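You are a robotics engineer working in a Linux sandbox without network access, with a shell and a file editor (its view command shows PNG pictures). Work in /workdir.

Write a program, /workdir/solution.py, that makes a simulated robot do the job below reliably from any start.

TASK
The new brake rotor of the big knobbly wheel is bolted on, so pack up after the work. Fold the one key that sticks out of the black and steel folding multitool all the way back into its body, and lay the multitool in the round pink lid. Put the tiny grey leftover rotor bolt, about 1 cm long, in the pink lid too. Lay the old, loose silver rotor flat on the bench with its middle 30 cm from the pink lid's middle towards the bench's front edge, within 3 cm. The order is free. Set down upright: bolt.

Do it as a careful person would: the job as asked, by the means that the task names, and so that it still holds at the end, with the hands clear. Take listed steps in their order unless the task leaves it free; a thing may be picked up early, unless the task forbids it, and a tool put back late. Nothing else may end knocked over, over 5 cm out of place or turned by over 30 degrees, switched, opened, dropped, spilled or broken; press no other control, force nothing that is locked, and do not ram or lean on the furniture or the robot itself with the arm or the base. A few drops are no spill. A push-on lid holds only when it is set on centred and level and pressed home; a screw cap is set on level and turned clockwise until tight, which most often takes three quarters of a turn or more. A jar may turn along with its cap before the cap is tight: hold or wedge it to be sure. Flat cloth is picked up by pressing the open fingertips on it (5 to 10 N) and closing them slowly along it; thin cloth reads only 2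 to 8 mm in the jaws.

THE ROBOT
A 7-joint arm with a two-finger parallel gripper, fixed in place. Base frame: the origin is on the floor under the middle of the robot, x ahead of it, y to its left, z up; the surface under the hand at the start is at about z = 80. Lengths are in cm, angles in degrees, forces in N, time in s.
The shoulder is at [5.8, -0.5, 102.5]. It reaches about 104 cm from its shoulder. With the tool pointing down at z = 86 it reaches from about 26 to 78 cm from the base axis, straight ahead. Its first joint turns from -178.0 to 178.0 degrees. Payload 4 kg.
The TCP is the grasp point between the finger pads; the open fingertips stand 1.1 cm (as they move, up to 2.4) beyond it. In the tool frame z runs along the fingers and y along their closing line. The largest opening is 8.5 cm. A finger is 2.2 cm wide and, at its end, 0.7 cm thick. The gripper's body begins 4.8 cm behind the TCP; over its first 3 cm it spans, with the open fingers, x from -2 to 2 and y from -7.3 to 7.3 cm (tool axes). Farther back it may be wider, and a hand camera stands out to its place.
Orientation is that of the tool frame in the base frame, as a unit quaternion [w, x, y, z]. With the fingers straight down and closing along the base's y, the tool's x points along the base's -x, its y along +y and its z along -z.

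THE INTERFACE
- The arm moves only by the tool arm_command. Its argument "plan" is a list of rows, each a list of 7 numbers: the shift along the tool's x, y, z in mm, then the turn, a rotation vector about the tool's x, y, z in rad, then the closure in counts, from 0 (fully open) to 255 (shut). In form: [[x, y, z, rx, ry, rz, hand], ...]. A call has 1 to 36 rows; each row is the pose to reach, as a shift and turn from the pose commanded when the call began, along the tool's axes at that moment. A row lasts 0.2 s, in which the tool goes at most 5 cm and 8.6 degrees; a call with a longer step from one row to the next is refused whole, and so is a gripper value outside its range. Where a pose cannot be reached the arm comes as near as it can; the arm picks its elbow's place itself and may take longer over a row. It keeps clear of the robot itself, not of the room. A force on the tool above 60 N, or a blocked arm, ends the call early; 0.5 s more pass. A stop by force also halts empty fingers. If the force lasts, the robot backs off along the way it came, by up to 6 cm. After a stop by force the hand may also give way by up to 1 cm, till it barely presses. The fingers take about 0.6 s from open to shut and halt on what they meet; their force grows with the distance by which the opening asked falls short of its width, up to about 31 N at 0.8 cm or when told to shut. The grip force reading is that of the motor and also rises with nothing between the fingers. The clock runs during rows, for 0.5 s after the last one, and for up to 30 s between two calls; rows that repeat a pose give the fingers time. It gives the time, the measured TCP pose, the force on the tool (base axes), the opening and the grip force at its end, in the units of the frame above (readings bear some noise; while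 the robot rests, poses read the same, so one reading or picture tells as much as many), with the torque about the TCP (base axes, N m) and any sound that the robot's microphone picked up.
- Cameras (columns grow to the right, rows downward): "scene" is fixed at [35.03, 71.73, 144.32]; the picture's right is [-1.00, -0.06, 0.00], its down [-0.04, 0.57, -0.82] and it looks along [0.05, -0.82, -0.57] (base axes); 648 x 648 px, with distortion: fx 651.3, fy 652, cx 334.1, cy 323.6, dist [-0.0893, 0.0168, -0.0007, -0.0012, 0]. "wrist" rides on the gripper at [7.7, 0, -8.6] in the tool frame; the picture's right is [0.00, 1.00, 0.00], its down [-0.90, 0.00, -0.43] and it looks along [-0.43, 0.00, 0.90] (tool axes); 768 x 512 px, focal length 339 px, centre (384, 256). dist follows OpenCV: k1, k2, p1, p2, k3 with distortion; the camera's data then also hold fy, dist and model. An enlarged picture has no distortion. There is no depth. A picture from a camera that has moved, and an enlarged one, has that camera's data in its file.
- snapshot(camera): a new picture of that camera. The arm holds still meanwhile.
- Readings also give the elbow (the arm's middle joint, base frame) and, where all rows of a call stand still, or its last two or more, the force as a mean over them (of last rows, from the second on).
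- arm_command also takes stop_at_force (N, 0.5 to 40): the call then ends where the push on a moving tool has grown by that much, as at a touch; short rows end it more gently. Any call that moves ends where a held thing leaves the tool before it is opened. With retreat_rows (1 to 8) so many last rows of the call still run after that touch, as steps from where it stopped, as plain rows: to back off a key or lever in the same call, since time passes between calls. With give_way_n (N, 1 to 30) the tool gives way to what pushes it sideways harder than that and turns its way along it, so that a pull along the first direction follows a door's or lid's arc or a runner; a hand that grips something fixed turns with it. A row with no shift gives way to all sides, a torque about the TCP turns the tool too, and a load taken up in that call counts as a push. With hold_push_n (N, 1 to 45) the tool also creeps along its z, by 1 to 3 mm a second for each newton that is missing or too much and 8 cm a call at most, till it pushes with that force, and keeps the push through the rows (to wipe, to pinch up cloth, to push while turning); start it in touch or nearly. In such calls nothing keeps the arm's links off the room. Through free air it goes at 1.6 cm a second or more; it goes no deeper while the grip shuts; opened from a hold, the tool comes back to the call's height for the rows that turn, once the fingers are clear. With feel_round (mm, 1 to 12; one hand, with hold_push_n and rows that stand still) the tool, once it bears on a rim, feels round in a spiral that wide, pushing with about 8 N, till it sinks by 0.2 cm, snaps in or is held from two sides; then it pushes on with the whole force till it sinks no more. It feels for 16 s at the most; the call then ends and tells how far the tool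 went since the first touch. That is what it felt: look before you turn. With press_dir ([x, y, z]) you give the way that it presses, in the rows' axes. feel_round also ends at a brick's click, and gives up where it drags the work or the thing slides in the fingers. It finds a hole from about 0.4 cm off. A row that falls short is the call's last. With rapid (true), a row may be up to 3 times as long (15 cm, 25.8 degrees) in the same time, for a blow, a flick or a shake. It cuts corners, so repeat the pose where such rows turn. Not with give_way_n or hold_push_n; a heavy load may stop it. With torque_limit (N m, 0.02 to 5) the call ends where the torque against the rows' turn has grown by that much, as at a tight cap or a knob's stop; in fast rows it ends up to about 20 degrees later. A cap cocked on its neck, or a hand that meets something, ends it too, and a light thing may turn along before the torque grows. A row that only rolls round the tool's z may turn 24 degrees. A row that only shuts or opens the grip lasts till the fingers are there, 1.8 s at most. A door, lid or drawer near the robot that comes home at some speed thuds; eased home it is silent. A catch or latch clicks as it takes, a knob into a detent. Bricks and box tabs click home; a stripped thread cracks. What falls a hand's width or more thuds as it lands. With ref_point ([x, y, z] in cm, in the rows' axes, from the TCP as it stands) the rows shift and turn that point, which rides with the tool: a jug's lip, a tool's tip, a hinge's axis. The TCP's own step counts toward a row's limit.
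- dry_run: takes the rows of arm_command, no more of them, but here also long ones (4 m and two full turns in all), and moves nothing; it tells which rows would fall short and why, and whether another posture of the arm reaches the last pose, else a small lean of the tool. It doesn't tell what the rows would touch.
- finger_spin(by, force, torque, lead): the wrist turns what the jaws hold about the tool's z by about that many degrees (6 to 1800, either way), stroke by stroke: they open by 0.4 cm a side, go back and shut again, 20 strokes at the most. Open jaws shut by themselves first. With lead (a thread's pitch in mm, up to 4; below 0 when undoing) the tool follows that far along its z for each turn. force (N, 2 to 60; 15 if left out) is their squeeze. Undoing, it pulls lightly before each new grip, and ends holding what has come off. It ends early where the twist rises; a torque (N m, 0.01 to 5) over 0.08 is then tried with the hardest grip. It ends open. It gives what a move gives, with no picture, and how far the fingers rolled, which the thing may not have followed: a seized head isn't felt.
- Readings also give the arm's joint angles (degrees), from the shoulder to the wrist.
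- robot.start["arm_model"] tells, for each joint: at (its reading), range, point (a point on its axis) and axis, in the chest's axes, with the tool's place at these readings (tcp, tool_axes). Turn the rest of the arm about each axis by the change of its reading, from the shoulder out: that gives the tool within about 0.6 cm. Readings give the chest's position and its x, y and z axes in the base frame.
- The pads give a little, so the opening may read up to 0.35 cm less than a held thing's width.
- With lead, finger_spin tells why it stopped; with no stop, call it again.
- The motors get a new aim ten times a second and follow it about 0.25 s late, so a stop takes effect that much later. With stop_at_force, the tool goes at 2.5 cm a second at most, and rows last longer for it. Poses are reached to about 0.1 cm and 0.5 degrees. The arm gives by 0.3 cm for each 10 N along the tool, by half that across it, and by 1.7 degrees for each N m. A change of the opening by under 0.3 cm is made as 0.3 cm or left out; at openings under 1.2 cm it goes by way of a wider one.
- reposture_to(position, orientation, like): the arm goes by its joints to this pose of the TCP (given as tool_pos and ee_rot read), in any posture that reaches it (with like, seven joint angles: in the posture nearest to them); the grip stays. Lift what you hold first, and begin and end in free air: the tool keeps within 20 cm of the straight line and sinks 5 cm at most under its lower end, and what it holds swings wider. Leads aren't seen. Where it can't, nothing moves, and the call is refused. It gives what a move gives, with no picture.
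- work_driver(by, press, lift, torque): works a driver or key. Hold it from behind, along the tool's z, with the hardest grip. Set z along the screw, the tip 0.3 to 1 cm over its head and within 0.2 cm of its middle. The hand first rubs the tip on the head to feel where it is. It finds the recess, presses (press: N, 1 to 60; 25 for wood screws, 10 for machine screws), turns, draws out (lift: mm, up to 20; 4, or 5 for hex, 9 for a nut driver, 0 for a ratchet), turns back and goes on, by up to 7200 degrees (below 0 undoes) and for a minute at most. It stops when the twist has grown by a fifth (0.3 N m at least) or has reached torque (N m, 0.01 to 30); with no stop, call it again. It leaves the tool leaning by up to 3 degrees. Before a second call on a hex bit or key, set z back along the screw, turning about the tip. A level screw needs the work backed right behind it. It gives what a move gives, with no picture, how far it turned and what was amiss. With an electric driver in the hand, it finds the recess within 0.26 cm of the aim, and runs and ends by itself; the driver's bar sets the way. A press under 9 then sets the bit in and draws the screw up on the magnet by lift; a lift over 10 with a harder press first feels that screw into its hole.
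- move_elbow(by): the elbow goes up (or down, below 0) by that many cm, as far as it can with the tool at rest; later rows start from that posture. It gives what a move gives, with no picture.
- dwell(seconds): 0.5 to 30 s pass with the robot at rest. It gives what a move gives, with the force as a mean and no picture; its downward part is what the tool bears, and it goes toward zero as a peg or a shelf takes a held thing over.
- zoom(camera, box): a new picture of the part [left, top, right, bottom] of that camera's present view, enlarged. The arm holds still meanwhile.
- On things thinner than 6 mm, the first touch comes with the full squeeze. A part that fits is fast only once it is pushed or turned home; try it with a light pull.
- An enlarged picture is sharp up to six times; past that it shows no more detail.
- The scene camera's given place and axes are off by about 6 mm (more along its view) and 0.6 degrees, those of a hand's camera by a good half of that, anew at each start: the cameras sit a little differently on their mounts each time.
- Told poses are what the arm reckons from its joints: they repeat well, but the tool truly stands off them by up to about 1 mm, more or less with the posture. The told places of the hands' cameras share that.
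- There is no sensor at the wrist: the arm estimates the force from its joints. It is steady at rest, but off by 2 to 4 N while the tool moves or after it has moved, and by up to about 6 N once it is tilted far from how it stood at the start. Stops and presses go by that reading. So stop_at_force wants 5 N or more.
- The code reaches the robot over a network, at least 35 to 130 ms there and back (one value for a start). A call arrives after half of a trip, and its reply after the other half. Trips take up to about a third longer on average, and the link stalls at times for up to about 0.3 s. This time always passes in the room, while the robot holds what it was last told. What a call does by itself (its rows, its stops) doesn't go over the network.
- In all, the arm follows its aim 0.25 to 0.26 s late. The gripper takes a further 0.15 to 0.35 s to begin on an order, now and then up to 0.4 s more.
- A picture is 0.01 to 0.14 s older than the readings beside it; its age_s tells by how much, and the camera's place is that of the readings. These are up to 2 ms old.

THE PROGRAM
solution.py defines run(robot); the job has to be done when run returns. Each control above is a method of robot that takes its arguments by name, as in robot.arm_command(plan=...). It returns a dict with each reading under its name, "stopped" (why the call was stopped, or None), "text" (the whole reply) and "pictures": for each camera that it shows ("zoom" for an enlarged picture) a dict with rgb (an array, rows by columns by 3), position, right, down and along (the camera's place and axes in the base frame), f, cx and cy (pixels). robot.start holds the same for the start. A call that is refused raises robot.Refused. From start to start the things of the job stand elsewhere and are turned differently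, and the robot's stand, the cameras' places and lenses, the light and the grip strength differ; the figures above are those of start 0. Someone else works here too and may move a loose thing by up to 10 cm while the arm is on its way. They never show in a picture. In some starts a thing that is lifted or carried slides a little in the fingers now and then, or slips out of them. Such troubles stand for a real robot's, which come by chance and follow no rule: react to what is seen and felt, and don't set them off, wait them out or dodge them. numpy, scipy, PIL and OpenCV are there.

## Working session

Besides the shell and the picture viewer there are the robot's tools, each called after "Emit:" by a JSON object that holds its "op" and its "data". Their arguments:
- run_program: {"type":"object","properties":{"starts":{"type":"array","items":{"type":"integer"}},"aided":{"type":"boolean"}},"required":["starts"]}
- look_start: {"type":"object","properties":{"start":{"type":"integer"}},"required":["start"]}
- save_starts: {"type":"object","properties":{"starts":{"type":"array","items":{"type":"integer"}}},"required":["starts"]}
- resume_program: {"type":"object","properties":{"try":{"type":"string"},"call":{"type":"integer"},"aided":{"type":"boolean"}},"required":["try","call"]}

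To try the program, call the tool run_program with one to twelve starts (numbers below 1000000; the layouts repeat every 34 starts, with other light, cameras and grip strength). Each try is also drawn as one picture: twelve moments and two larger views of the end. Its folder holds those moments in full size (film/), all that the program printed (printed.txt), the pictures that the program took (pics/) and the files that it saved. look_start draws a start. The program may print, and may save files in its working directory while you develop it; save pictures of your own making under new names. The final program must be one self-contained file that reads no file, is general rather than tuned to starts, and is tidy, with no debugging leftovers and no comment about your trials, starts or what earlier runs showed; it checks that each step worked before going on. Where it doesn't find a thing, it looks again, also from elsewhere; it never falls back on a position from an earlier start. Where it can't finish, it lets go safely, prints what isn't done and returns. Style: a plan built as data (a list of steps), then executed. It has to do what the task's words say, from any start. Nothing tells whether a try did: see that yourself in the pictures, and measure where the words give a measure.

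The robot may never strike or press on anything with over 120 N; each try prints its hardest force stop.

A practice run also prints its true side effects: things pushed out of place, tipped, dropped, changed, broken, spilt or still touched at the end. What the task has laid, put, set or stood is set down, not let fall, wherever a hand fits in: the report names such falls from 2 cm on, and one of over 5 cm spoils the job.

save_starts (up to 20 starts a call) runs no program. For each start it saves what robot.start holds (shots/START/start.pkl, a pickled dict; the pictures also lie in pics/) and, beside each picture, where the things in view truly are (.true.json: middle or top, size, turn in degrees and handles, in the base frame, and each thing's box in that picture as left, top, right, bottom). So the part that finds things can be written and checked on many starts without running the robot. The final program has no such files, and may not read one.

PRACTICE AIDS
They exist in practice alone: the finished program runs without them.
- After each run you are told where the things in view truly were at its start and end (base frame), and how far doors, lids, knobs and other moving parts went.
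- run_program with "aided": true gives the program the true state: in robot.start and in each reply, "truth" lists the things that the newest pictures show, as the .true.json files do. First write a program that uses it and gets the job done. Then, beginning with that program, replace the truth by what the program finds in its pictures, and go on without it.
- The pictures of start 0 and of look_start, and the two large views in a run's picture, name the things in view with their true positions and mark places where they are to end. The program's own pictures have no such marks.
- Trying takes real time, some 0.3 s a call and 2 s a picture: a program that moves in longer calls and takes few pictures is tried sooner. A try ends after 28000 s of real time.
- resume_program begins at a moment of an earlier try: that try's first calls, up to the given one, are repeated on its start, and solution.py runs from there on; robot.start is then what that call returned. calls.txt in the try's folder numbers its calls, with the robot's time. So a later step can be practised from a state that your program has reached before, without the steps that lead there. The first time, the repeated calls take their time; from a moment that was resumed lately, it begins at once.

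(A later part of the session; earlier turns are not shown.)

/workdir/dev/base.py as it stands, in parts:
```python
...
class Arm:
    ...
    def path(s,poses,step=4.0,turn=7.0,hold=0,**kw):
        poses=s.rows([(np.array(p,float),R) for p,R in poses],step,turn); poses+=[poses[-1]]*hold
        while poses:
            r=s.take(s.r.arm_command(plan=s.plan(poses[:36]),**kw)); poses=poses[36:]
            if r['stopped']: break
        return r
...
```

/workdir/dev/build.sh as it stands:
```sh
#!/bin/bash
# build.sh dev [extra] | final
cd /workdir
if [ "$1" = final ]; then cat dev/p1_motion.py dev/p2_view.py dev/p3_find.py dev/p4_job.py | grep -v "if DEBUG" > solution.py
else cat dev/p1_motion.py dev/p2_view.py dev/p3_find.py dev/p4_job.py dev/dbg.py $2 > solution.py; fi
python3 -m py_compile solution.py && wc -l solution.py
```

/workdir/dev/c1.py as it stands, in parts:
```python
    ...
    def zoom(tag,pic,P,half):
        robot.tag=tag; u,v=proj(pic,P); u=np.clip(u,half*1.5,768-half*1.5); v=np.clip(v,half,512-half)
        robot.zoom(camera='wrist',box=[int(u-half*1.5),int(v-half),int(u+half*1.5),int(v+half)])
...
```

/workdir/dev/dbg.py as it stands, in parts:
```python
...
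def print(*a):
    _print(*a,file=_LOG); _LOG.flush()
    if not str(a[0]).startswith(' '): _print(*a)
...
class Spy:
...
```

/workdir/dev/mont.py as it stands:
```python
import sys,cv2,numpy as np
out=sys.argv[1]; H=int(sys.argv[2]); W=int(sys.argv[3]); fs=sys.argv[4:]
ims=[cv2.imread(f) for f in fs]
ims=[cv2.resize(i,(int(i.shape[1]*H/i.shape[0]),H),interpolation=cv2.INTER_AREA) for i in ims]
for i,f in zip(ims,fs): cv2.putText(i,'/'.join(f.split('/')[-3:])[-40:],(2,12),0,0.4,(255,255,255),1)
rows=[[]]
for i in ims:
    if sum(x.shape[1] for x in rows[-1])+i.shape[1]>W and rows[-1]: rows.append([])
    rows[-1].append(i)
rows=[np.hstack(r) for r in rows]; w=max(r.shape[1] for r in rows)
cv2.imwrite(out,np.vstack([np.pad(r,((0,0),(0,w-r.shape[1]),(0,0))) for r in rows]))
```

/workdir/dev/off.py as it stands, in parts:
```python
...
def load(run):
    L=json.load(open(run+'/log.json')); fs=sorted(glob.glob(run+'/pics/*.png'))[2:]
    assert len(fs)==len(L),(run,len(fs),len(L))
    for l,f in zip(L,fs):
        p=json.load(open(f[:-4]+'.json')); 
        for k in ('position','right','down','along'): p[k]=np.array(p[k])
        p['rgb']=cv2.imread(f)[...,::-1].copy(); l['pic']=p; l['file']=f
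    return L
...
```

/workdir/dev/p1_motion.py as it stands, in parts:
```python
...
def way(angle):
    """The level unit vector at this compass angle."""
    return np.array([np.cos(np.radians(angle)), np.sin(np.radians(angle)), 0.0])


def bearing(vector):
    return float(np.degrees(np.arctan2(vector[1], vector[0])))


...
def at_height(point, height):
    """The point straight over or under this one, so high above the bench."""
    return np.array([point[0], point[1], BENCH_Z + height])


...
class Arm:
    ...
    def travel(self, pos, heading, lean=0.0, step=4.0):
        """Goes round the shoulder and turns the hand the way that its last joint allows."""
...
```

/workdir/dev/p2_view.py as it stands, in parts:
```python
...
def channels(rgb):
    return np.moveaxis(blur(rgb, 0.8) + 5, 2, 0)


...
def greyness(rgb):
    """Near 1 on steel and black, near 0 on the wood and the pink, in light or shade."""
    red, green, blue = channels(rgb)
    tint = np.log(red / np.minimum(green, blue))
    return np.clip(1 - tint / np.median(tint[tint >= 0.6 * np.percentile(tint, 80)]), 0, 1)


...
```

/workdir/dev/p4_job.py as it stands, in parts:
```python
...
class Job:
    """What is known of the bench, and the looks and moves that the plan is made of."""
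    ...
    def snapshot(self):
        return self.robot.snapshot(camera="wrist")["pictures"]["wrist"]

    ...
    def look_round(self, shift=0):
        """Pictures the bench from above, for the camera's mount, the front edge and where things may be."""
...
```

View /workdir/tmp/m.png

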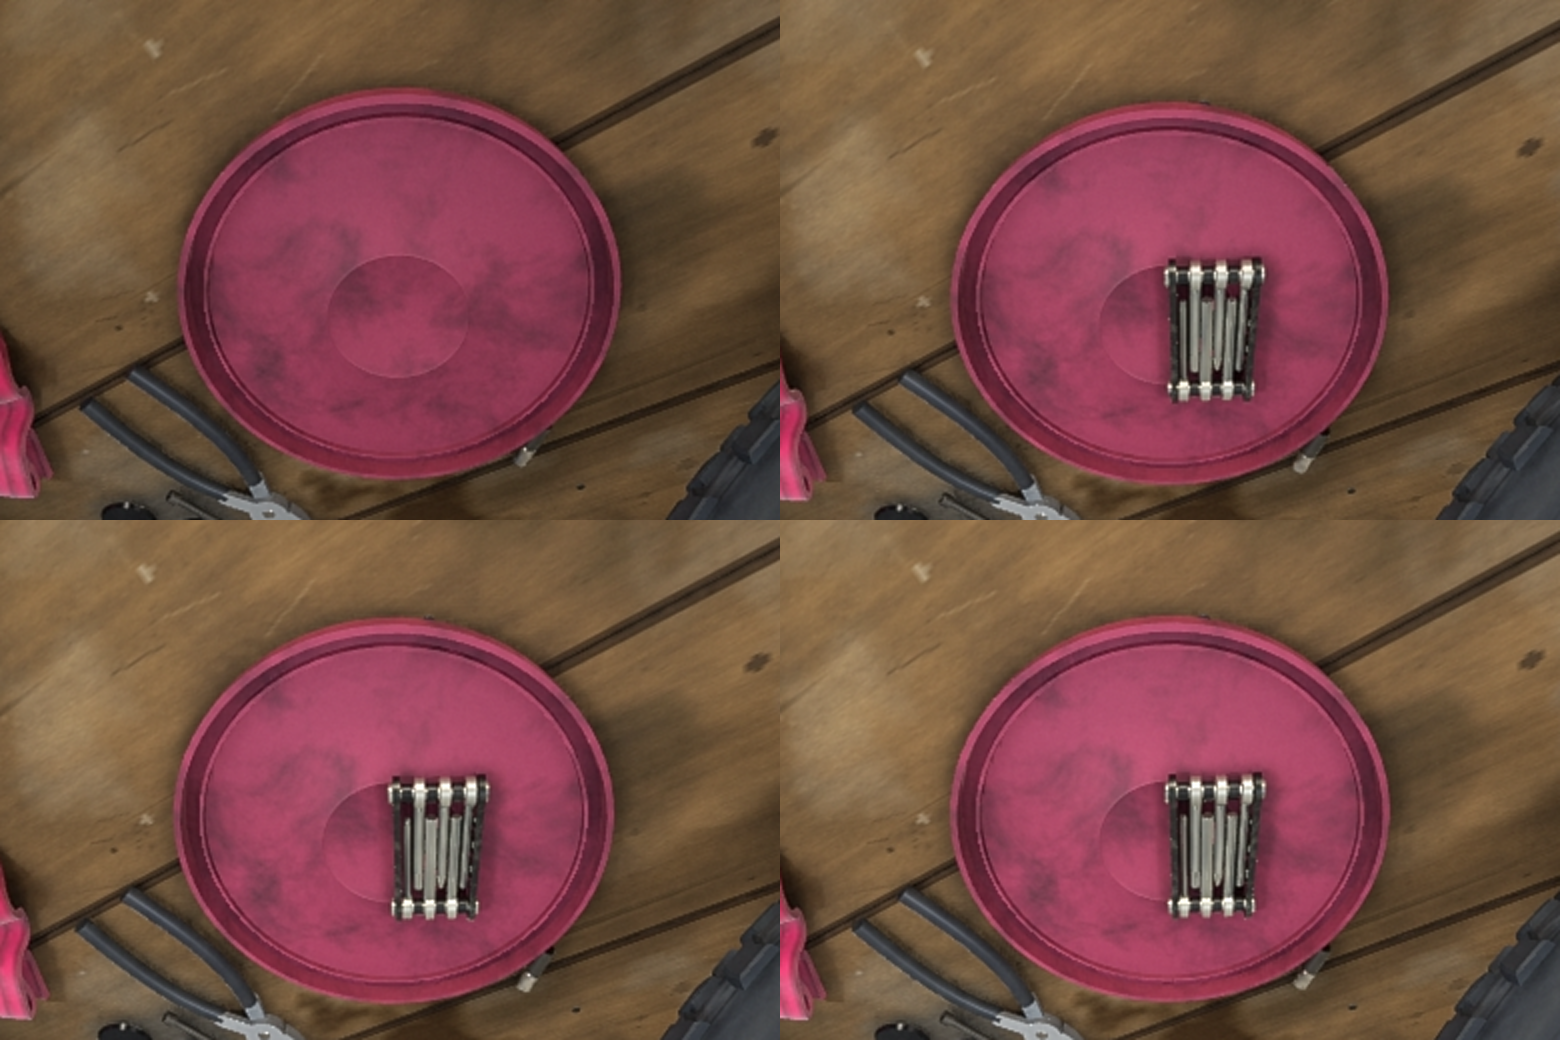

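```bash
cd /workdir; ls runs/018_start22/film; python3 - <<'E'
import cv2,numpy as np,glob
f=sorted(glob.glob('runs/018_start22/film/*.png'))
a,b=cv2.imread(f[0]),cv2.imread(f[-1]); print(a.shape)
d=cv2.absdiff(cv2.GaussianBlur(a,(0,0),1),cv2.GaussianBlur(b,(0,0),1))*6
cv2.imwrite('tmp/m.png',np.hstack([b,d]))
E
cat > dev/x4.py <<'E'

def run(robot):
    seen={}
    def note(r):
        for t in r.get('truth') or []:
            if 'key' not in t['name'] and t['name'] not in seen: seen[t['name']]=t; _print(t['name'],t.get('centre'),t.get('yaw'),t.get('tilt'),t.get('size'))
    note(robot.start); job=Job(Spy(robot)); arm=job.arm; job.look_round()
    for a in (-50,-25,0,25,50):
        ang=bearing(job.inward)+a
        arm.travel(at_height(arm.shoulder+52*way(ang),25),ang,25); note(robot.snapshot(camera='wrist'))
E
dev/build.sh dev dev/x4.py
```

```text
00_0s.png
01_21s.png
02_36s.png
03_55s.png
04_72s.png
05_89s.png
06_112s.png
07_137s.png
08_166s.png
09_197s.png
10_242s.png
11_306s.png
(400, 640, 3)
899 solution.py
```

View /workdir/tmp/m.png

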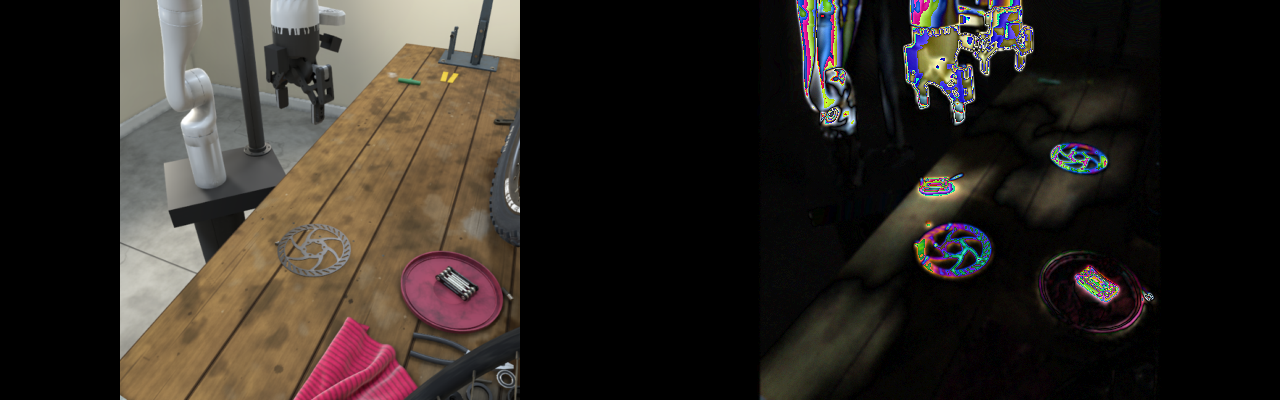

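Emit:
{"op": "run_program", "data": {"starts": [22], "aided": true}}

```text
start 22: the program ran to its end; ended at 26 s after 23 calls; force stops 0; side effects: none; picture: runs/019_start22/film.png
truly, at the start (base frame, cm): star key middle [26.9, 24.6, 81.4], turned to 152.0 degrees (shut 0.0, open 180.0); folding multitool middle [26.2, 20.2, 80.7], turned 70.0 degrees; pink lid top [70.3, 38.1, 80.2], turned -45.0 degrees; spare bolt middle [40.4, 14.2, 80.5], turned -92.0 degrees; slotted brake rotor middle [28.3, 63.7, 80.1], turned -45.0 degrees; front bench boards top [24.7, 38.9, 80.0], turned -45.0 degrees; cross-head key middle [27.1, 21.7, 80.7], turned to -0.0 degrees (shut 0.0, open 180.0); three millimetre key middle [28.1, 21.5, 80.7], turned to -0.0 degrees (shut 0.0, open 180.0); five millimetre key middle [25.5, 19.1, 80.7], turned to -0.0 degrees (shut 0.0, open 180.0); thinnest hex key middle [24.2, 18.6, 80.7], turned to -0.0 degrees (shut 0.0, open 180.0); four millimetre key middle [26.5, 18.4, 80.7], turned to -0.0 degrees (shut 0.0, open 180.0)
truly, at the end (base frame, cm): star key middle [26.9, 24.6, 81.4], turned to 152.0 degrees (shut 0.0, open 180.0); folding multitool middle [26.2, 20.2, 80.7], turned 70.0 degrees; pink lid top [70.3, 38.1, 80.2], turned -45.0 degrees; spare bolt middle [40.4, 14.2, 80.5], turned -92.0 degrees; slotted brake rotor middle [28.3, 63.7, 80.1], turned -45.0 degrees; front bench boards top [24.7, 38.9, 80.0], turned -45.0 degrees
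truly, parts that move: star key turns from 0 (shut) to 180 (open) degrees: 152 at the start, 152 to 152 on the way, 152 at the end; cross-head key turns from 0 (shut) to 180 (open) degrees: -0 at the start, -0 to -0 on the way, -0 at the end; three millimetre key turns from 0 (shut) to 180 (open) degrees: -0 at the start, -0 to -0 on the way, -0 at the end; five millimetre key turns from 0 (shut) to 180 (open) degrees: -0 at the start, -0 to -0 on the way, -0 at the end; thinnest hex key turns from 0 (shut) to 180 (open) degrees: -0 at the start, -0 to -0 on the way, -0 at the end; four millimetre key turns from 0 (shut) to 180 (open) degrees: -0 at the start, -0 to -0 on the way, -0 at the end; pliers handle turns from 0 (shut) to 32 (open) degrees: 0 at the start, 0 to 0 on the way, 0 at the end
folding multitool [26.2, 20.2, 80.7] 70.0 0 [7.6, 3.9, 1.4]
pink lid None -45.0 None [12.0, 12.0]
spare bolt [40.4, 14.2, 80.5] -92.0 0 [0.9, 0.9, 1.1]
slotted brake rotor [28.3, 63.7, 80.1] -45.0 0 [16.0, 16.0, 0.2]
front bench boards None -45.0 None [124.0, 28.0]
pink rag [82.4, 9.0, 81.4] None None None
grey shop towel [86.9, -26.2, 80.6] None None None
chalk stub [91.1, 12.6, 80.5] -33.0 22 [2.8, 1.1, 1.1]
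pink tub lid [70.3, 38.1, 80.6] -45.0 0 [19.5, 19.5, 1.2]
combination pliers [82.6, 32.1, 80.5] -128.0 0 [17.0, 3.9, 1.3]
pliers handle [83.6, 30.6, 80.5] None None None
long cap bolt [87.3, 31.0, 80.3] -122.0 23 [6.2, 0.8, 0.8]
headset top cap [88.9, 26.0, 80.3] -45.0 0 [3.4, 3.4, 0.7]
mountain bike wheel [57.5, 71.6, 116.5] -43.0 75 [74.6, 74.6, 9.4]
cable adjuster [75.6, 47.4, 80.4] 177.0 5 [3.0, 0.9, 0.9]
```

```bash
cd /workdir; python3 dev/mont.py tmp/m.png 256 1536 runs/018_start0/pics/{128,144,167,170}_zoom.png runs/018_start5/pics/{135,151,168,171}_zoom.png runs/018_start22/pics/{124,143,160,163}_zoom.png 2>&1 | tail -2; ls runs/018_start{0,5,22}/pics/*zoom.png
```

```text
                           ^^^^^^^
AttributeError: 'NoneType' object has no attribute 'shape'
runs/018_start0/pics/128_zoom.png
runs/018_start0/pics/144_zoom.png
runs/018_start0/pics/163_zoom.png
runs/018_start0/pics/167_zoom.png
runs/018_start0/pics/170_zoom.png
runs/018_start0/pics/219_zoom.png
runs/018_start22/pics/135_zoom.png
runs/018_start22/pics/151_zoom.png
runs/018_start22/pics/168_zoom.png
runs/018_start22/pics/171_zoom.png
runs/018_start22/pics/205_zoom.png
runs/018_start5/pics/124_zoom.png
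runs/018_start5/pics/143_zoom.png
runs/018_start5/pics/160_zoom.png
runs/018_start5/pics/163_zoom.png
runs/018_start5/pics/199_zoom.png
```

```bash
cd /workdir; python3 dev/mont.py tmp/m.png 256 1536 runs/018_start0/pics/{128,144,167,170}_zoom.png runs/018_start22/pics/{135,151,168,171}_zoom.png runs/018_start5/pics/{124,143,160,163}_zoom.png
```

```text
(no output)
```

View /workdir/tmp/m.png

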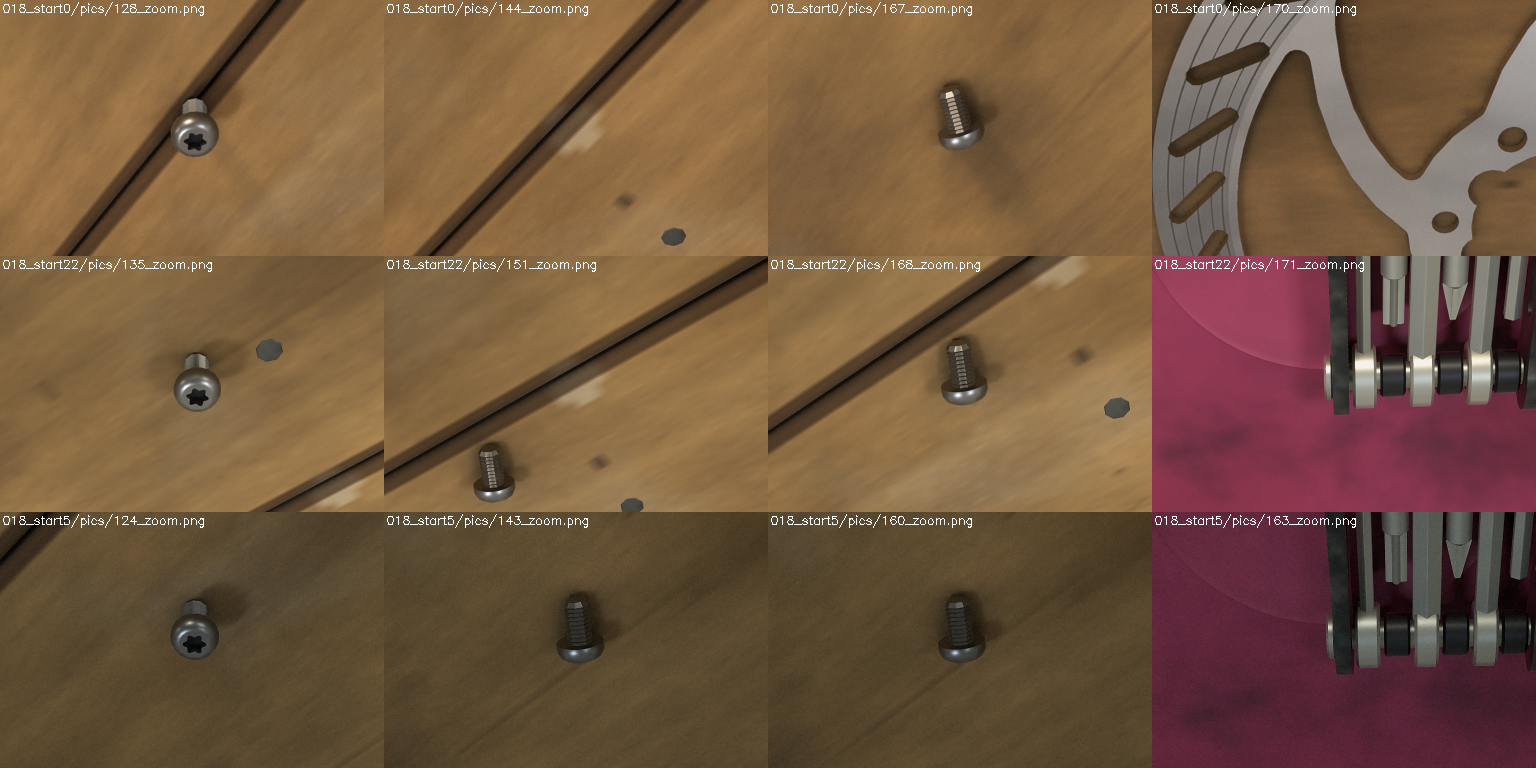

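```bash
cd /workdir; sed -n 100,112p runs/018_start0/calls.txt | cut -c1-200
cat > dev/x4.py <<'E'

def run(robot):
    def show(tag,r):
        T={t['name']:t for t in r.get('truth') or []}; b=T.get('spare bolt',{})
        _print(tag,r.get('time'),r.get('tool_pos'),r.get('opening'),r.get('grasp_force'),b.get('centre'),b.get('tilt'),b.get('yaw'))
    show('start',robot.start)
    p=robot.snapshot(camera='wrist'); show('snap',p)
    robot.zoom(camera='wrist',box=[320,230,448,315])
    for c in (192,201,210,219,228,237,246,255):
        show(c,robot.arm_command(plan=[[0,0,0,0,0,0,c]])); robot.zoom(camera='wrist',box=[320,250,448,335])
E
dev/build.sh dev dev/x4.py
```

```text
100 170.4 s arm_command
101 170.5 s snapshot
102 173.2 s arm_command
103 173.2 s snapshot
104 173.4 s zoom
105 174.5 s arm_command
106 176.3 s arm_command
107 179.0 s arm_command
108 182.2 s arm_command
109 184.4 s arm_command
110 187.0 s arm_command
111 189.4 s arm_command
112 191.2 s arm_command
899 solution.py
```

Emit:
{"op": "resume_program", "data": {"try": "018_start0", "call": 107, "aided": true}}

```text
start 0: the program ran to its end; ended at 190 s after 18 calls; force stops 0; side effects: spare bolt tipped; picture: runs/020_start0/film.png
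truly, at the start (base frame, cm): star key middle [38.6, 1.9, 81.4], turned to 152.0 degrees (shut 0.0, open 180.0); folding multitool middle [35.7, -1.5, 80.7], turned 39.0 degrees; pink lid top [76.6, -32.8, 80.2], turned -90.0 degrees; slotted brake rotor middle [65.0, 15.0, 80.1], turned -90.0 degrees; front bench boards top [45.0, 0.0, 80.0], turned -90.0 degrees; three millimetre key middle [38.0, -1.3, 80.7], turned to -0.0 degrees (shut 0.0, open 180.0); cross-head key middle [37.2, -0.6, 80.7], turned to -0.0 degrees (shut 0.0, open 180.0); five millimetre key middle [34.6, -2.1, 80.7], turned to -0.0 degrees (shut 0.0, open 180.0); four millimetre key middle [35.0, -3.1, 80.7], turned to -0.0 degrees (shut 0.0, open 180.0); mountain bike wheel middle [91.3, -0.1, 116.5], turned -88.0 degrees
truly, at the end (base frame, cm): star key middle [76.1, -31.0, 80.9], turned to -0.0 degrees (shut 0.0, open 180.0); folding multitool middle [77.8, -31.4, 80.9], turned 142.0 degrees; pink lid top [76.6, -32.8, 80.2], turned -90.0 degrees; slotted brake rotor middle [65.0, 15.0, 80.1], turned -90.0 degrees; front bench boards top [45.0, 0.0, 80.0], turned -90.0 degrees; pink tub lid middle [76.6, -32.8, 80.6], turned -90.0 degrees; cross-head key middle [76.6, -30.1, 80.9], turned to -0.0 degrees (shut 0.0, open 180.0); five millimetre key middle [78.7, -32.4, 80.9], turned to -0.0 degrees (shut 0.0, open 180.0); thinnest hex key middle [78.7, -33.8, 80.9], turned to -0.0 degrees (shut 0.0, open 180.0); four millimetre key middle [79.5, -31.7, 80.9], turned to -0.0 degrees (shut 0.0, open 180.0); pink rag middle [64.6, -61.9, 81.4], its own corners [[64.9, -46.9, 80.3], [62.5, -71.9, 80.3], [62.7, -76.2, 80.6], [76.0, -55.3, 80.5]], 38% lying open; combination pliers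 middle [81.1, -45.7, 80.5], turned -173.0 degrees; pliers handle middle [80.8, -47.5, 80.5], turned to 0.0 degrees (shut 0.0, open 32.0); cable adjuster middle [86.9, -30.0, 80.4], turned 132.0 degrees; long cap bolt middle [83.6, -49.8, 80.3], turned -167.0 degrees; headset top cap middle [81.3, -54.5, 80.3], turned -90.0 degrees
truly, parts that move: star key turns from 0 (shut) to 180 (open) degrees: 152 at the start, -0 to 152.1 on the way, -0 at the end; three millimetre key turns from 0 (shut) to 180 (open) degrees: -0 at the start, -0 to -0 on the way, -0 at the end; cross-head key turns from 0 (shut) to 180 (open) degrees: -0 at the start, -0 to -0 on the way, -0 at the end; five millimetre key turns from 0 (shut) to 180 (open) degrees: -0 at the start, -0 to -0 on the way, -0 at the end; four millimetre key turns from 0 (shut) to 180 (open) degrees: -0 at the start, -0 to -0 on the way, -0 at the end; pliers handle turns from 0 (shut) to 32 (open) degrees: 0 at the start, 0 to 0 on the way, 0 at the end; inner race turns from 0 (shut) to 360 (open) degrees: 0 at the start, 0 to 0 on the way, 0 at the end; thinnest hex key turns from 0 (shut) to 180 (open) degrees: -0 at the start, -0 to -0 on the way, -0 at the end
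start 179.0 [42.54, -31.71, 82.83] 2.44 0.1 None None None
snap None None None None [49.4, -37.9, 80.3] 74 45.0
192 180.6 [42.55, -31.72, 82.85] 2.12 0.0 [49.4, -37.9, 80.3] 74 45.0
201 182.0 [42.55, -31.72, 82.85] 1.84 0.1 [49.4, -37.9, 80.3] 74 45.0
210 183.4 [42.55, -31.72, 82.85] 1.52 0.1 [49.4, -37.9, 80.3] 74 45.0
219 184.8 [42.55, -31.72, 82.85] 1.24 0.0 [49.4, -37.9, 80.3] 74 45.0
228 186.2 [42.55, -31.72, 82.85] 0.88 0.1 [49.4, -37.9, 80.3] 74 45.0
237 187.8 [42.56, -31.73, 82.85] 0.56 0.2 [49.4, -37.9, 80.3] 74 45.0
246 189.2 [42.56, -31.72, 82.85] 1.2 0.0 [49.4, -37.9, 80.3] 74 45.0
255 190.1 [42.56, -31.72, 82.85] 0.0 24.7 [49.4, -37.9, 80.3] 74 45.0
```

```bash
cd /workdir; cat > dev/x4.py <<'E'

def run(robot):
    def show(tag,r):
        T={t['name']:t for t in r.get('truth') or []}; b=T.get('spare bolt',{})
        _print(tag,r.get('time'),r.get('tool_pos'),r.get('opening'),b.get('centre'),b.get('tilt'),b.get('yaw'))
    show('snap',robot.snapshot(camera='wrist'))
    for i in range(7):
        show(i,robot.arm_command(plan=[[0,0,0,0,0,0,0]] if i<2 else [[4.2,0,9,0,0,0,0]])); robot.snapshot(camera='wrist')
E
dev/build.sh dev dev/x4.py
```

```text
897 solution.py
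```

Emit:
{"op": "resume_program", "data": {"try": "018_start0", "call": 104, "aided": true}}

```text
start 0: the program ran to its end; ended at 180 s after 15 calls; force stops 0; side effects: none; picture: runs/021_start0/film.png
truly, at the start (base frame, cm): star key middle [38.6, 1.9, 81.4], turned to 152.0 degrees (shut 0.0, open 180.0); folding multitool middle [35.7, -1.5, 80.7], turned 39.0 degrees; pink lid top [76.6, -32.8, 80.2], turned -90.0 degrees; slotted brake rotor middle [65.0, 15.0, 80.1], turned -90.0 degrees; front bench boards top [45.0, 0.0, 80.0], turned -90.0 degrees; three millimetre key middle [38.0, -1.3, 80.7], turned to -0.0 degrees (shut 0.0, open 180.0); cross-head key middle [37.2, -0.6, 80.7], turned to -0.0 degrees (shut 0.0, open 180.0); five millimetre key middle [34.6, -2.1, 80.7], turned to -0.0 degrees (shut 0.0, open 180.0); four millimetre key middle [35.0, -3.1, 80.7], turned to -0.0 degrees (shut 0.0, open 180.0); mountain bike wheel middle [91.3, -0.1, 116.5], turned -88.0 degrees
truly, at the end (base frame, cm): star key middle [76.1, -31.0, 80.9], turned to -0.0 degrees (shut 0.0, open 180.0); folding multitool middle [77.8, -31.4, 80.9], turned 142.0 degrees; pink lid top [76.6, -32.8, 80.2], turned -90.0 degrees; spare bolt middle [43.0, -32.2, 80.5], turned 29.0 degrees; slotted brake rotor middle [65.0, 15.0, 80.1], turned -90.0 degrees; front bench boards top [45.0, 0.0, 80.0], turned -90.0 degrees; cross-head key middle [76.6, -30.1, 80.9], turned to -0.0 degrees (shut 0.0, open 180.0); pink tub lid middle [76.6, -32.8, 80.6], turned -90.0 degrees; three millimetre key middle [77.2, -29.1, 80.9], turned to -0.0 degrees (shut 0.0, open 180.0); five millimetre key middle [78.7, -32.4, 80.9], turned to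 -0.0 degrees (shut 0.0, open 180.0); thinnest hex key middle [78.7, -33.8, 80.9], turned to -0.0 degrees (shut 0.0, open 180.0); four millimetre key middle [79.5, -31.7, 80.9], turned to -0.0 degrees (shut 0.0, open 180.0); pink rag middle [64.6, -61.9, 81.4], its own corners [[64.9, -46.9, 80.3], [62.5, -71.9, 80.3], [62.7, -76.2, 80.6], [76.0, -55.3, 80.5]], 38% lying open; combination pliers middle [81.1, -45.7, 80.5], turned -173.0 degrees; pliers handle middle [80.8, -47.5, 80.5], turned to 0.0 degrees (shut 0.0, open 32.0)
truly, parts that move: star key turns from 0 (shut) to 180 (open) degrees: 152 at the start, -0 to 152.1 on the way, -0 at the end; three millimetre key turns from 0 (shut) to 180 (open) degrees: -0 at the start, -0 to -0 on the way, -0 at the end; cross-head key turns from 0 (shut) to 180 (open) degrees: -0 at the start, -0 to -0 on the way, -0 at the end; five millimetre key turns from 0 (shut) to 180 (open) degrees: -0 at the start, -0 to -0 on the way, -0 at the end; four millimetre key turns from 0 (shut) to 180 (open) degrees: -0 at the start, -0 to -0 on the way, -0 at the end; pliers handle turns from 0 (shut) to 32 (open) degrees: 0 at the start, 0 to 0 on the way, 0 at the end; inner race turns from 0 (shut) to 360 (open) degrees: 0 at the start, 0 to 0 on the way, 0 at the end; thinnest hex key turns from 0 (shut) to 180 (open) degrees: -0 at the start, -0 to -0 on the way, -0 at the end
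snap None None None [43.0, -32.2, 80.5] 0 29.0
0 174.4 [42.34, -31.37, 92.57] 8.52 [43.0, -32.2, 80.5] 0 29.0
1 175.3 [42.34, -31.38, 92.58] 8.52 [43.0, -32.2, 80.5] 0 29.0
2 176.2 [42.29, -31.27, 91.51] 8.52 [43.0, -32.2, 80.5] 0 29.0
3 177.1 [42.28, -31.35, 90.52] 8.52 [43.0, -32.2, 80.5] 0 29.0
4 178.0 [42.34, -31.33, 89.49] 8.52 [43.0, -32.2, 80.5] 0 29.0
5 178.9 [42.31, -31.32, 88.54] 8.52 [43.0, -32.2, 80.5] 0 29.0
6 179.8 [42.34, -31.38, 87.55] 8.52 [43.0, -32.2, 80.5] 0 29.0
```

```bash
cd /workdir; cat > dev/x4.py <<'E'

def run(robot):
    def show(tag,r):
        T={t['name']:t for t in r.get('truth') or []}; b=T.get('spare bolt',{})
        _print(tag,r.get('time'),r.get('tool_pos'),r.get('opening'),b.get('centre'),b.get('tilt'),b.get('yaw'))
    show('snap',robot.snapshot(camera='wrist'))
    for i in range(10):
        show(i,robot.arm_command(plan=[[2.07,0,4.44,0,0,0,182]])); robot.snapshot(camera='wrist')
E
dev/build.sh dev dev/x4.py
```

```text
897 solution.py
```

Emit:
{"op": "resume_program", "data": {"try": "018_start0", "call": 106, "aided": true}}

```text
start 0: the program ran to its end; ended at 186 s after 21 calls; force stops 0; side effects: spare bolt tipped; picture: runs/022_start0/film.png
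truly, at the start (base frame, cm): star key middle [38.6, 1.9, 81.4], turned to 152.0 degrees (shut 0.0, open 180.0); folding multitool middle [35.7, -1.5, 80.7], turned 39.0 degrees; pink lid top [76.6, -32.8, 80.2], turned -90.0 degrees; slotted brake rotor middle [65.0, 15.0, 80.1], turned -90.0 degrees; front bench boards top [45.0, 0.0, 80.0], turned -90.0 degrees; three millimetre key middle [38.0, -1.3, 80.7], turned to -0.0 degrees (shut 0.0, open 180.0); cross-head key middle [37.2, -0.6, 80.7], turned to -0.0 degrees (shut 0.0, open 180.0); five millimetre key middle [34.6, -2.1, 80.7], turned to -0.0 degrees (shut 0.0, open 180.0); four millimetre key middle [35.0, -3.1, 80.7], turned to -0.0 degrees (shut 0.0, open 180.0); mountain bike wheel middle [91.3, -0.1, 116.5], turned -88.0 degrees
truly, at the end (base frame, cm): star key middle [76.1, -31.0, 80.9], turned to -0.0 degrees (shut 0.0, open 180.0); folding multitool middle [77.8, -31.4, 80.9], turned 142.0 degrees; pink lid top [76.6, -32.8, 80.2], turned -90.0 degrees; spare bolt middle [49.4, -37.9, 80.3], turned 45.0 degrees; slotted brake rotor middle [65.0, 15.0, 80.1], turned -90.0 degrees; front bench boards top [45.0, 0.0, 80.0], turned -90.0 degrees; pink tub lid middle [76.6, -32.8, 80.6], turned -90.0 degrees; cross-head key middle [76.6, -30.1, 80.9], turned to -0.0 degrees (shut 0.0, open 180.0); five millimetre key middle [78.7, -32.4, 80.9], turned to -0.0 degrees (shut 0.0, open 180.0); thinnest hex key middle [78.7, -33.8, 80.9], turned to -0.0 degrees (shut 0.0, open 180.0); four millimetre key middle [79.5, -31.7, 80.9], turned to -0.0 degrees (shut 0.0, open 180.0); pink rag middle [64.6, -61.9, 81.4], its own corners [[64.9, -46.9, 80.3], [62.5, -71.9, 80.3], [62.7, -76.2, 80.6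], [76.0, -55.3, 80.5]], 38% lying open; combination pliers middle [81.1, -45.7, 80.5], turned -173.0 degrees; pliers handle middle [80.8, -47.5, 80.5], turned to 0.0 degrees (shut 0.0, open 32.0); cable adjuster middle [86.9, -30.0, 80.4], turned 132.0 degrees; long cap bolt middle [83.6, -49.8, 80.3], turned -167.0 degrees
truly, parts that move: star key turns from 0 (shut) to 180 (open) degrees: 152 at the start, -0 to 152 on the way, -0 at the end; three millimetre key turns from 0 (shut) to 180 (open) degrees: -0 at the start, -0 to -0 on the way, -0 at the end; cross-head key turns from 0 (shut) to 180 (open) degrees: -0 at the start, -0 to -0 on the way, -0 at the end; five millimetre key turns from 0 (shut) to 180 (open) degrees: -0 at the start, -0 to -0 on the way, -0 at the end; four millimetre key turns from 0 (shut) to 180 (open) degrees: -0 at the start, -0 to -0 on the way, -0 at the end; thinnest hex key turns from 0 (shut) to 180 (open) degrees: -0 at the start, -0 to -0 on the way, -0 at the end; pliers handle turns from 0 (shut) to 32 (open) degrees: 0 at the start, 0 to 0 on the way, 0 at the end
snap None None None [43.0, -32.2, 80.5] 0 29.0
0 177.2 [42.53, -31.68, 87.26] 2.44 [43.0, -32.2, 80.5] 0 29.0
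1 178.1 [42.55, -31.69, 86.82] 2.44 [43.0, -32.2, 80.5] 0 29.0
2 179.0 [42.57, -31.73, 86.29] 2.44 [44.8, -33.7, 80.5] 0 31.0
3 179.9 [42.54, -31.7, 85.77] 2.44 [49.4, -37.9, 80.3] 74 45.0
4 180.9 [42.54, -31.67, 85.31] 2.44 [49.4, -37.9, 80.3] 74 45.0
5 181.8 [42.56, -31.7, 84.83] 2.44 [49.4, -37.9, 80.3] 74 45.0
6 182.7 [42.55, -31.71, 84.37] 2.44 [49.4, -37.9, 80.3] 74 45.0
7 183.6 [42.51, -31.69, 83.85] 2.44 [49.4, -37.9, 80.3] 74 45.0
8 184.5 [42.53, -31.68, 83.34] 2.44 [49.4, -37.9, 80.3] 74 45.0
9 185.6 [42.49, -31.66, 82.92] 2.44 [49.4, -37.9, 80.3] 74 45.0
```

```bash
cd /workdir
cat > tmp/l1.py <<'E'
import sys; sys.path.insert(0,'dev'); from off import *
DEBUG=False
for f in ('p1_motion','p2_view','p3_find'): exec(open(f'dev/{f}.py').read())
rows=[]
for run in ('018_start0','018_start22','018_start5'):
    for l in load('runs/'+run):
        if l['kind']!='zoom': continue
        rgb=l['pic']['rgb']; c=np.log(channels(rgb)); d=c-np.median(c,axis=(1,2),keepdims=True)
        g=greyness(rgb); dark=np.clip(-d.mean(0)/0.7,0,1); 
        red=np.clip(np.abs(d[0])/0.6,0,1)
        m=np.clip(np.hypot(g/0.5,d.mean(0)/0.8),0,1)
        im=[rgb[...,::-1]]+[cv2.cvtColor((x*255).astype(np.uint8),cv2.COLOR_GRAY2BGR) for x in (g,dark,m)]
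        rows.append(np.vstack([cv2.resize(i[136:376,284:484],None,fx=0.75,fy=0.75,interpolation=cv2.INTER_AREA) for i in im]))
cv2.imwrite('tmp/m.png',np.hstack([rows[i] for i in (0,1,3,4,5,6,8,11,12,14)]))
E
python3 tmp/l1.py
```

```text
(no output)
```

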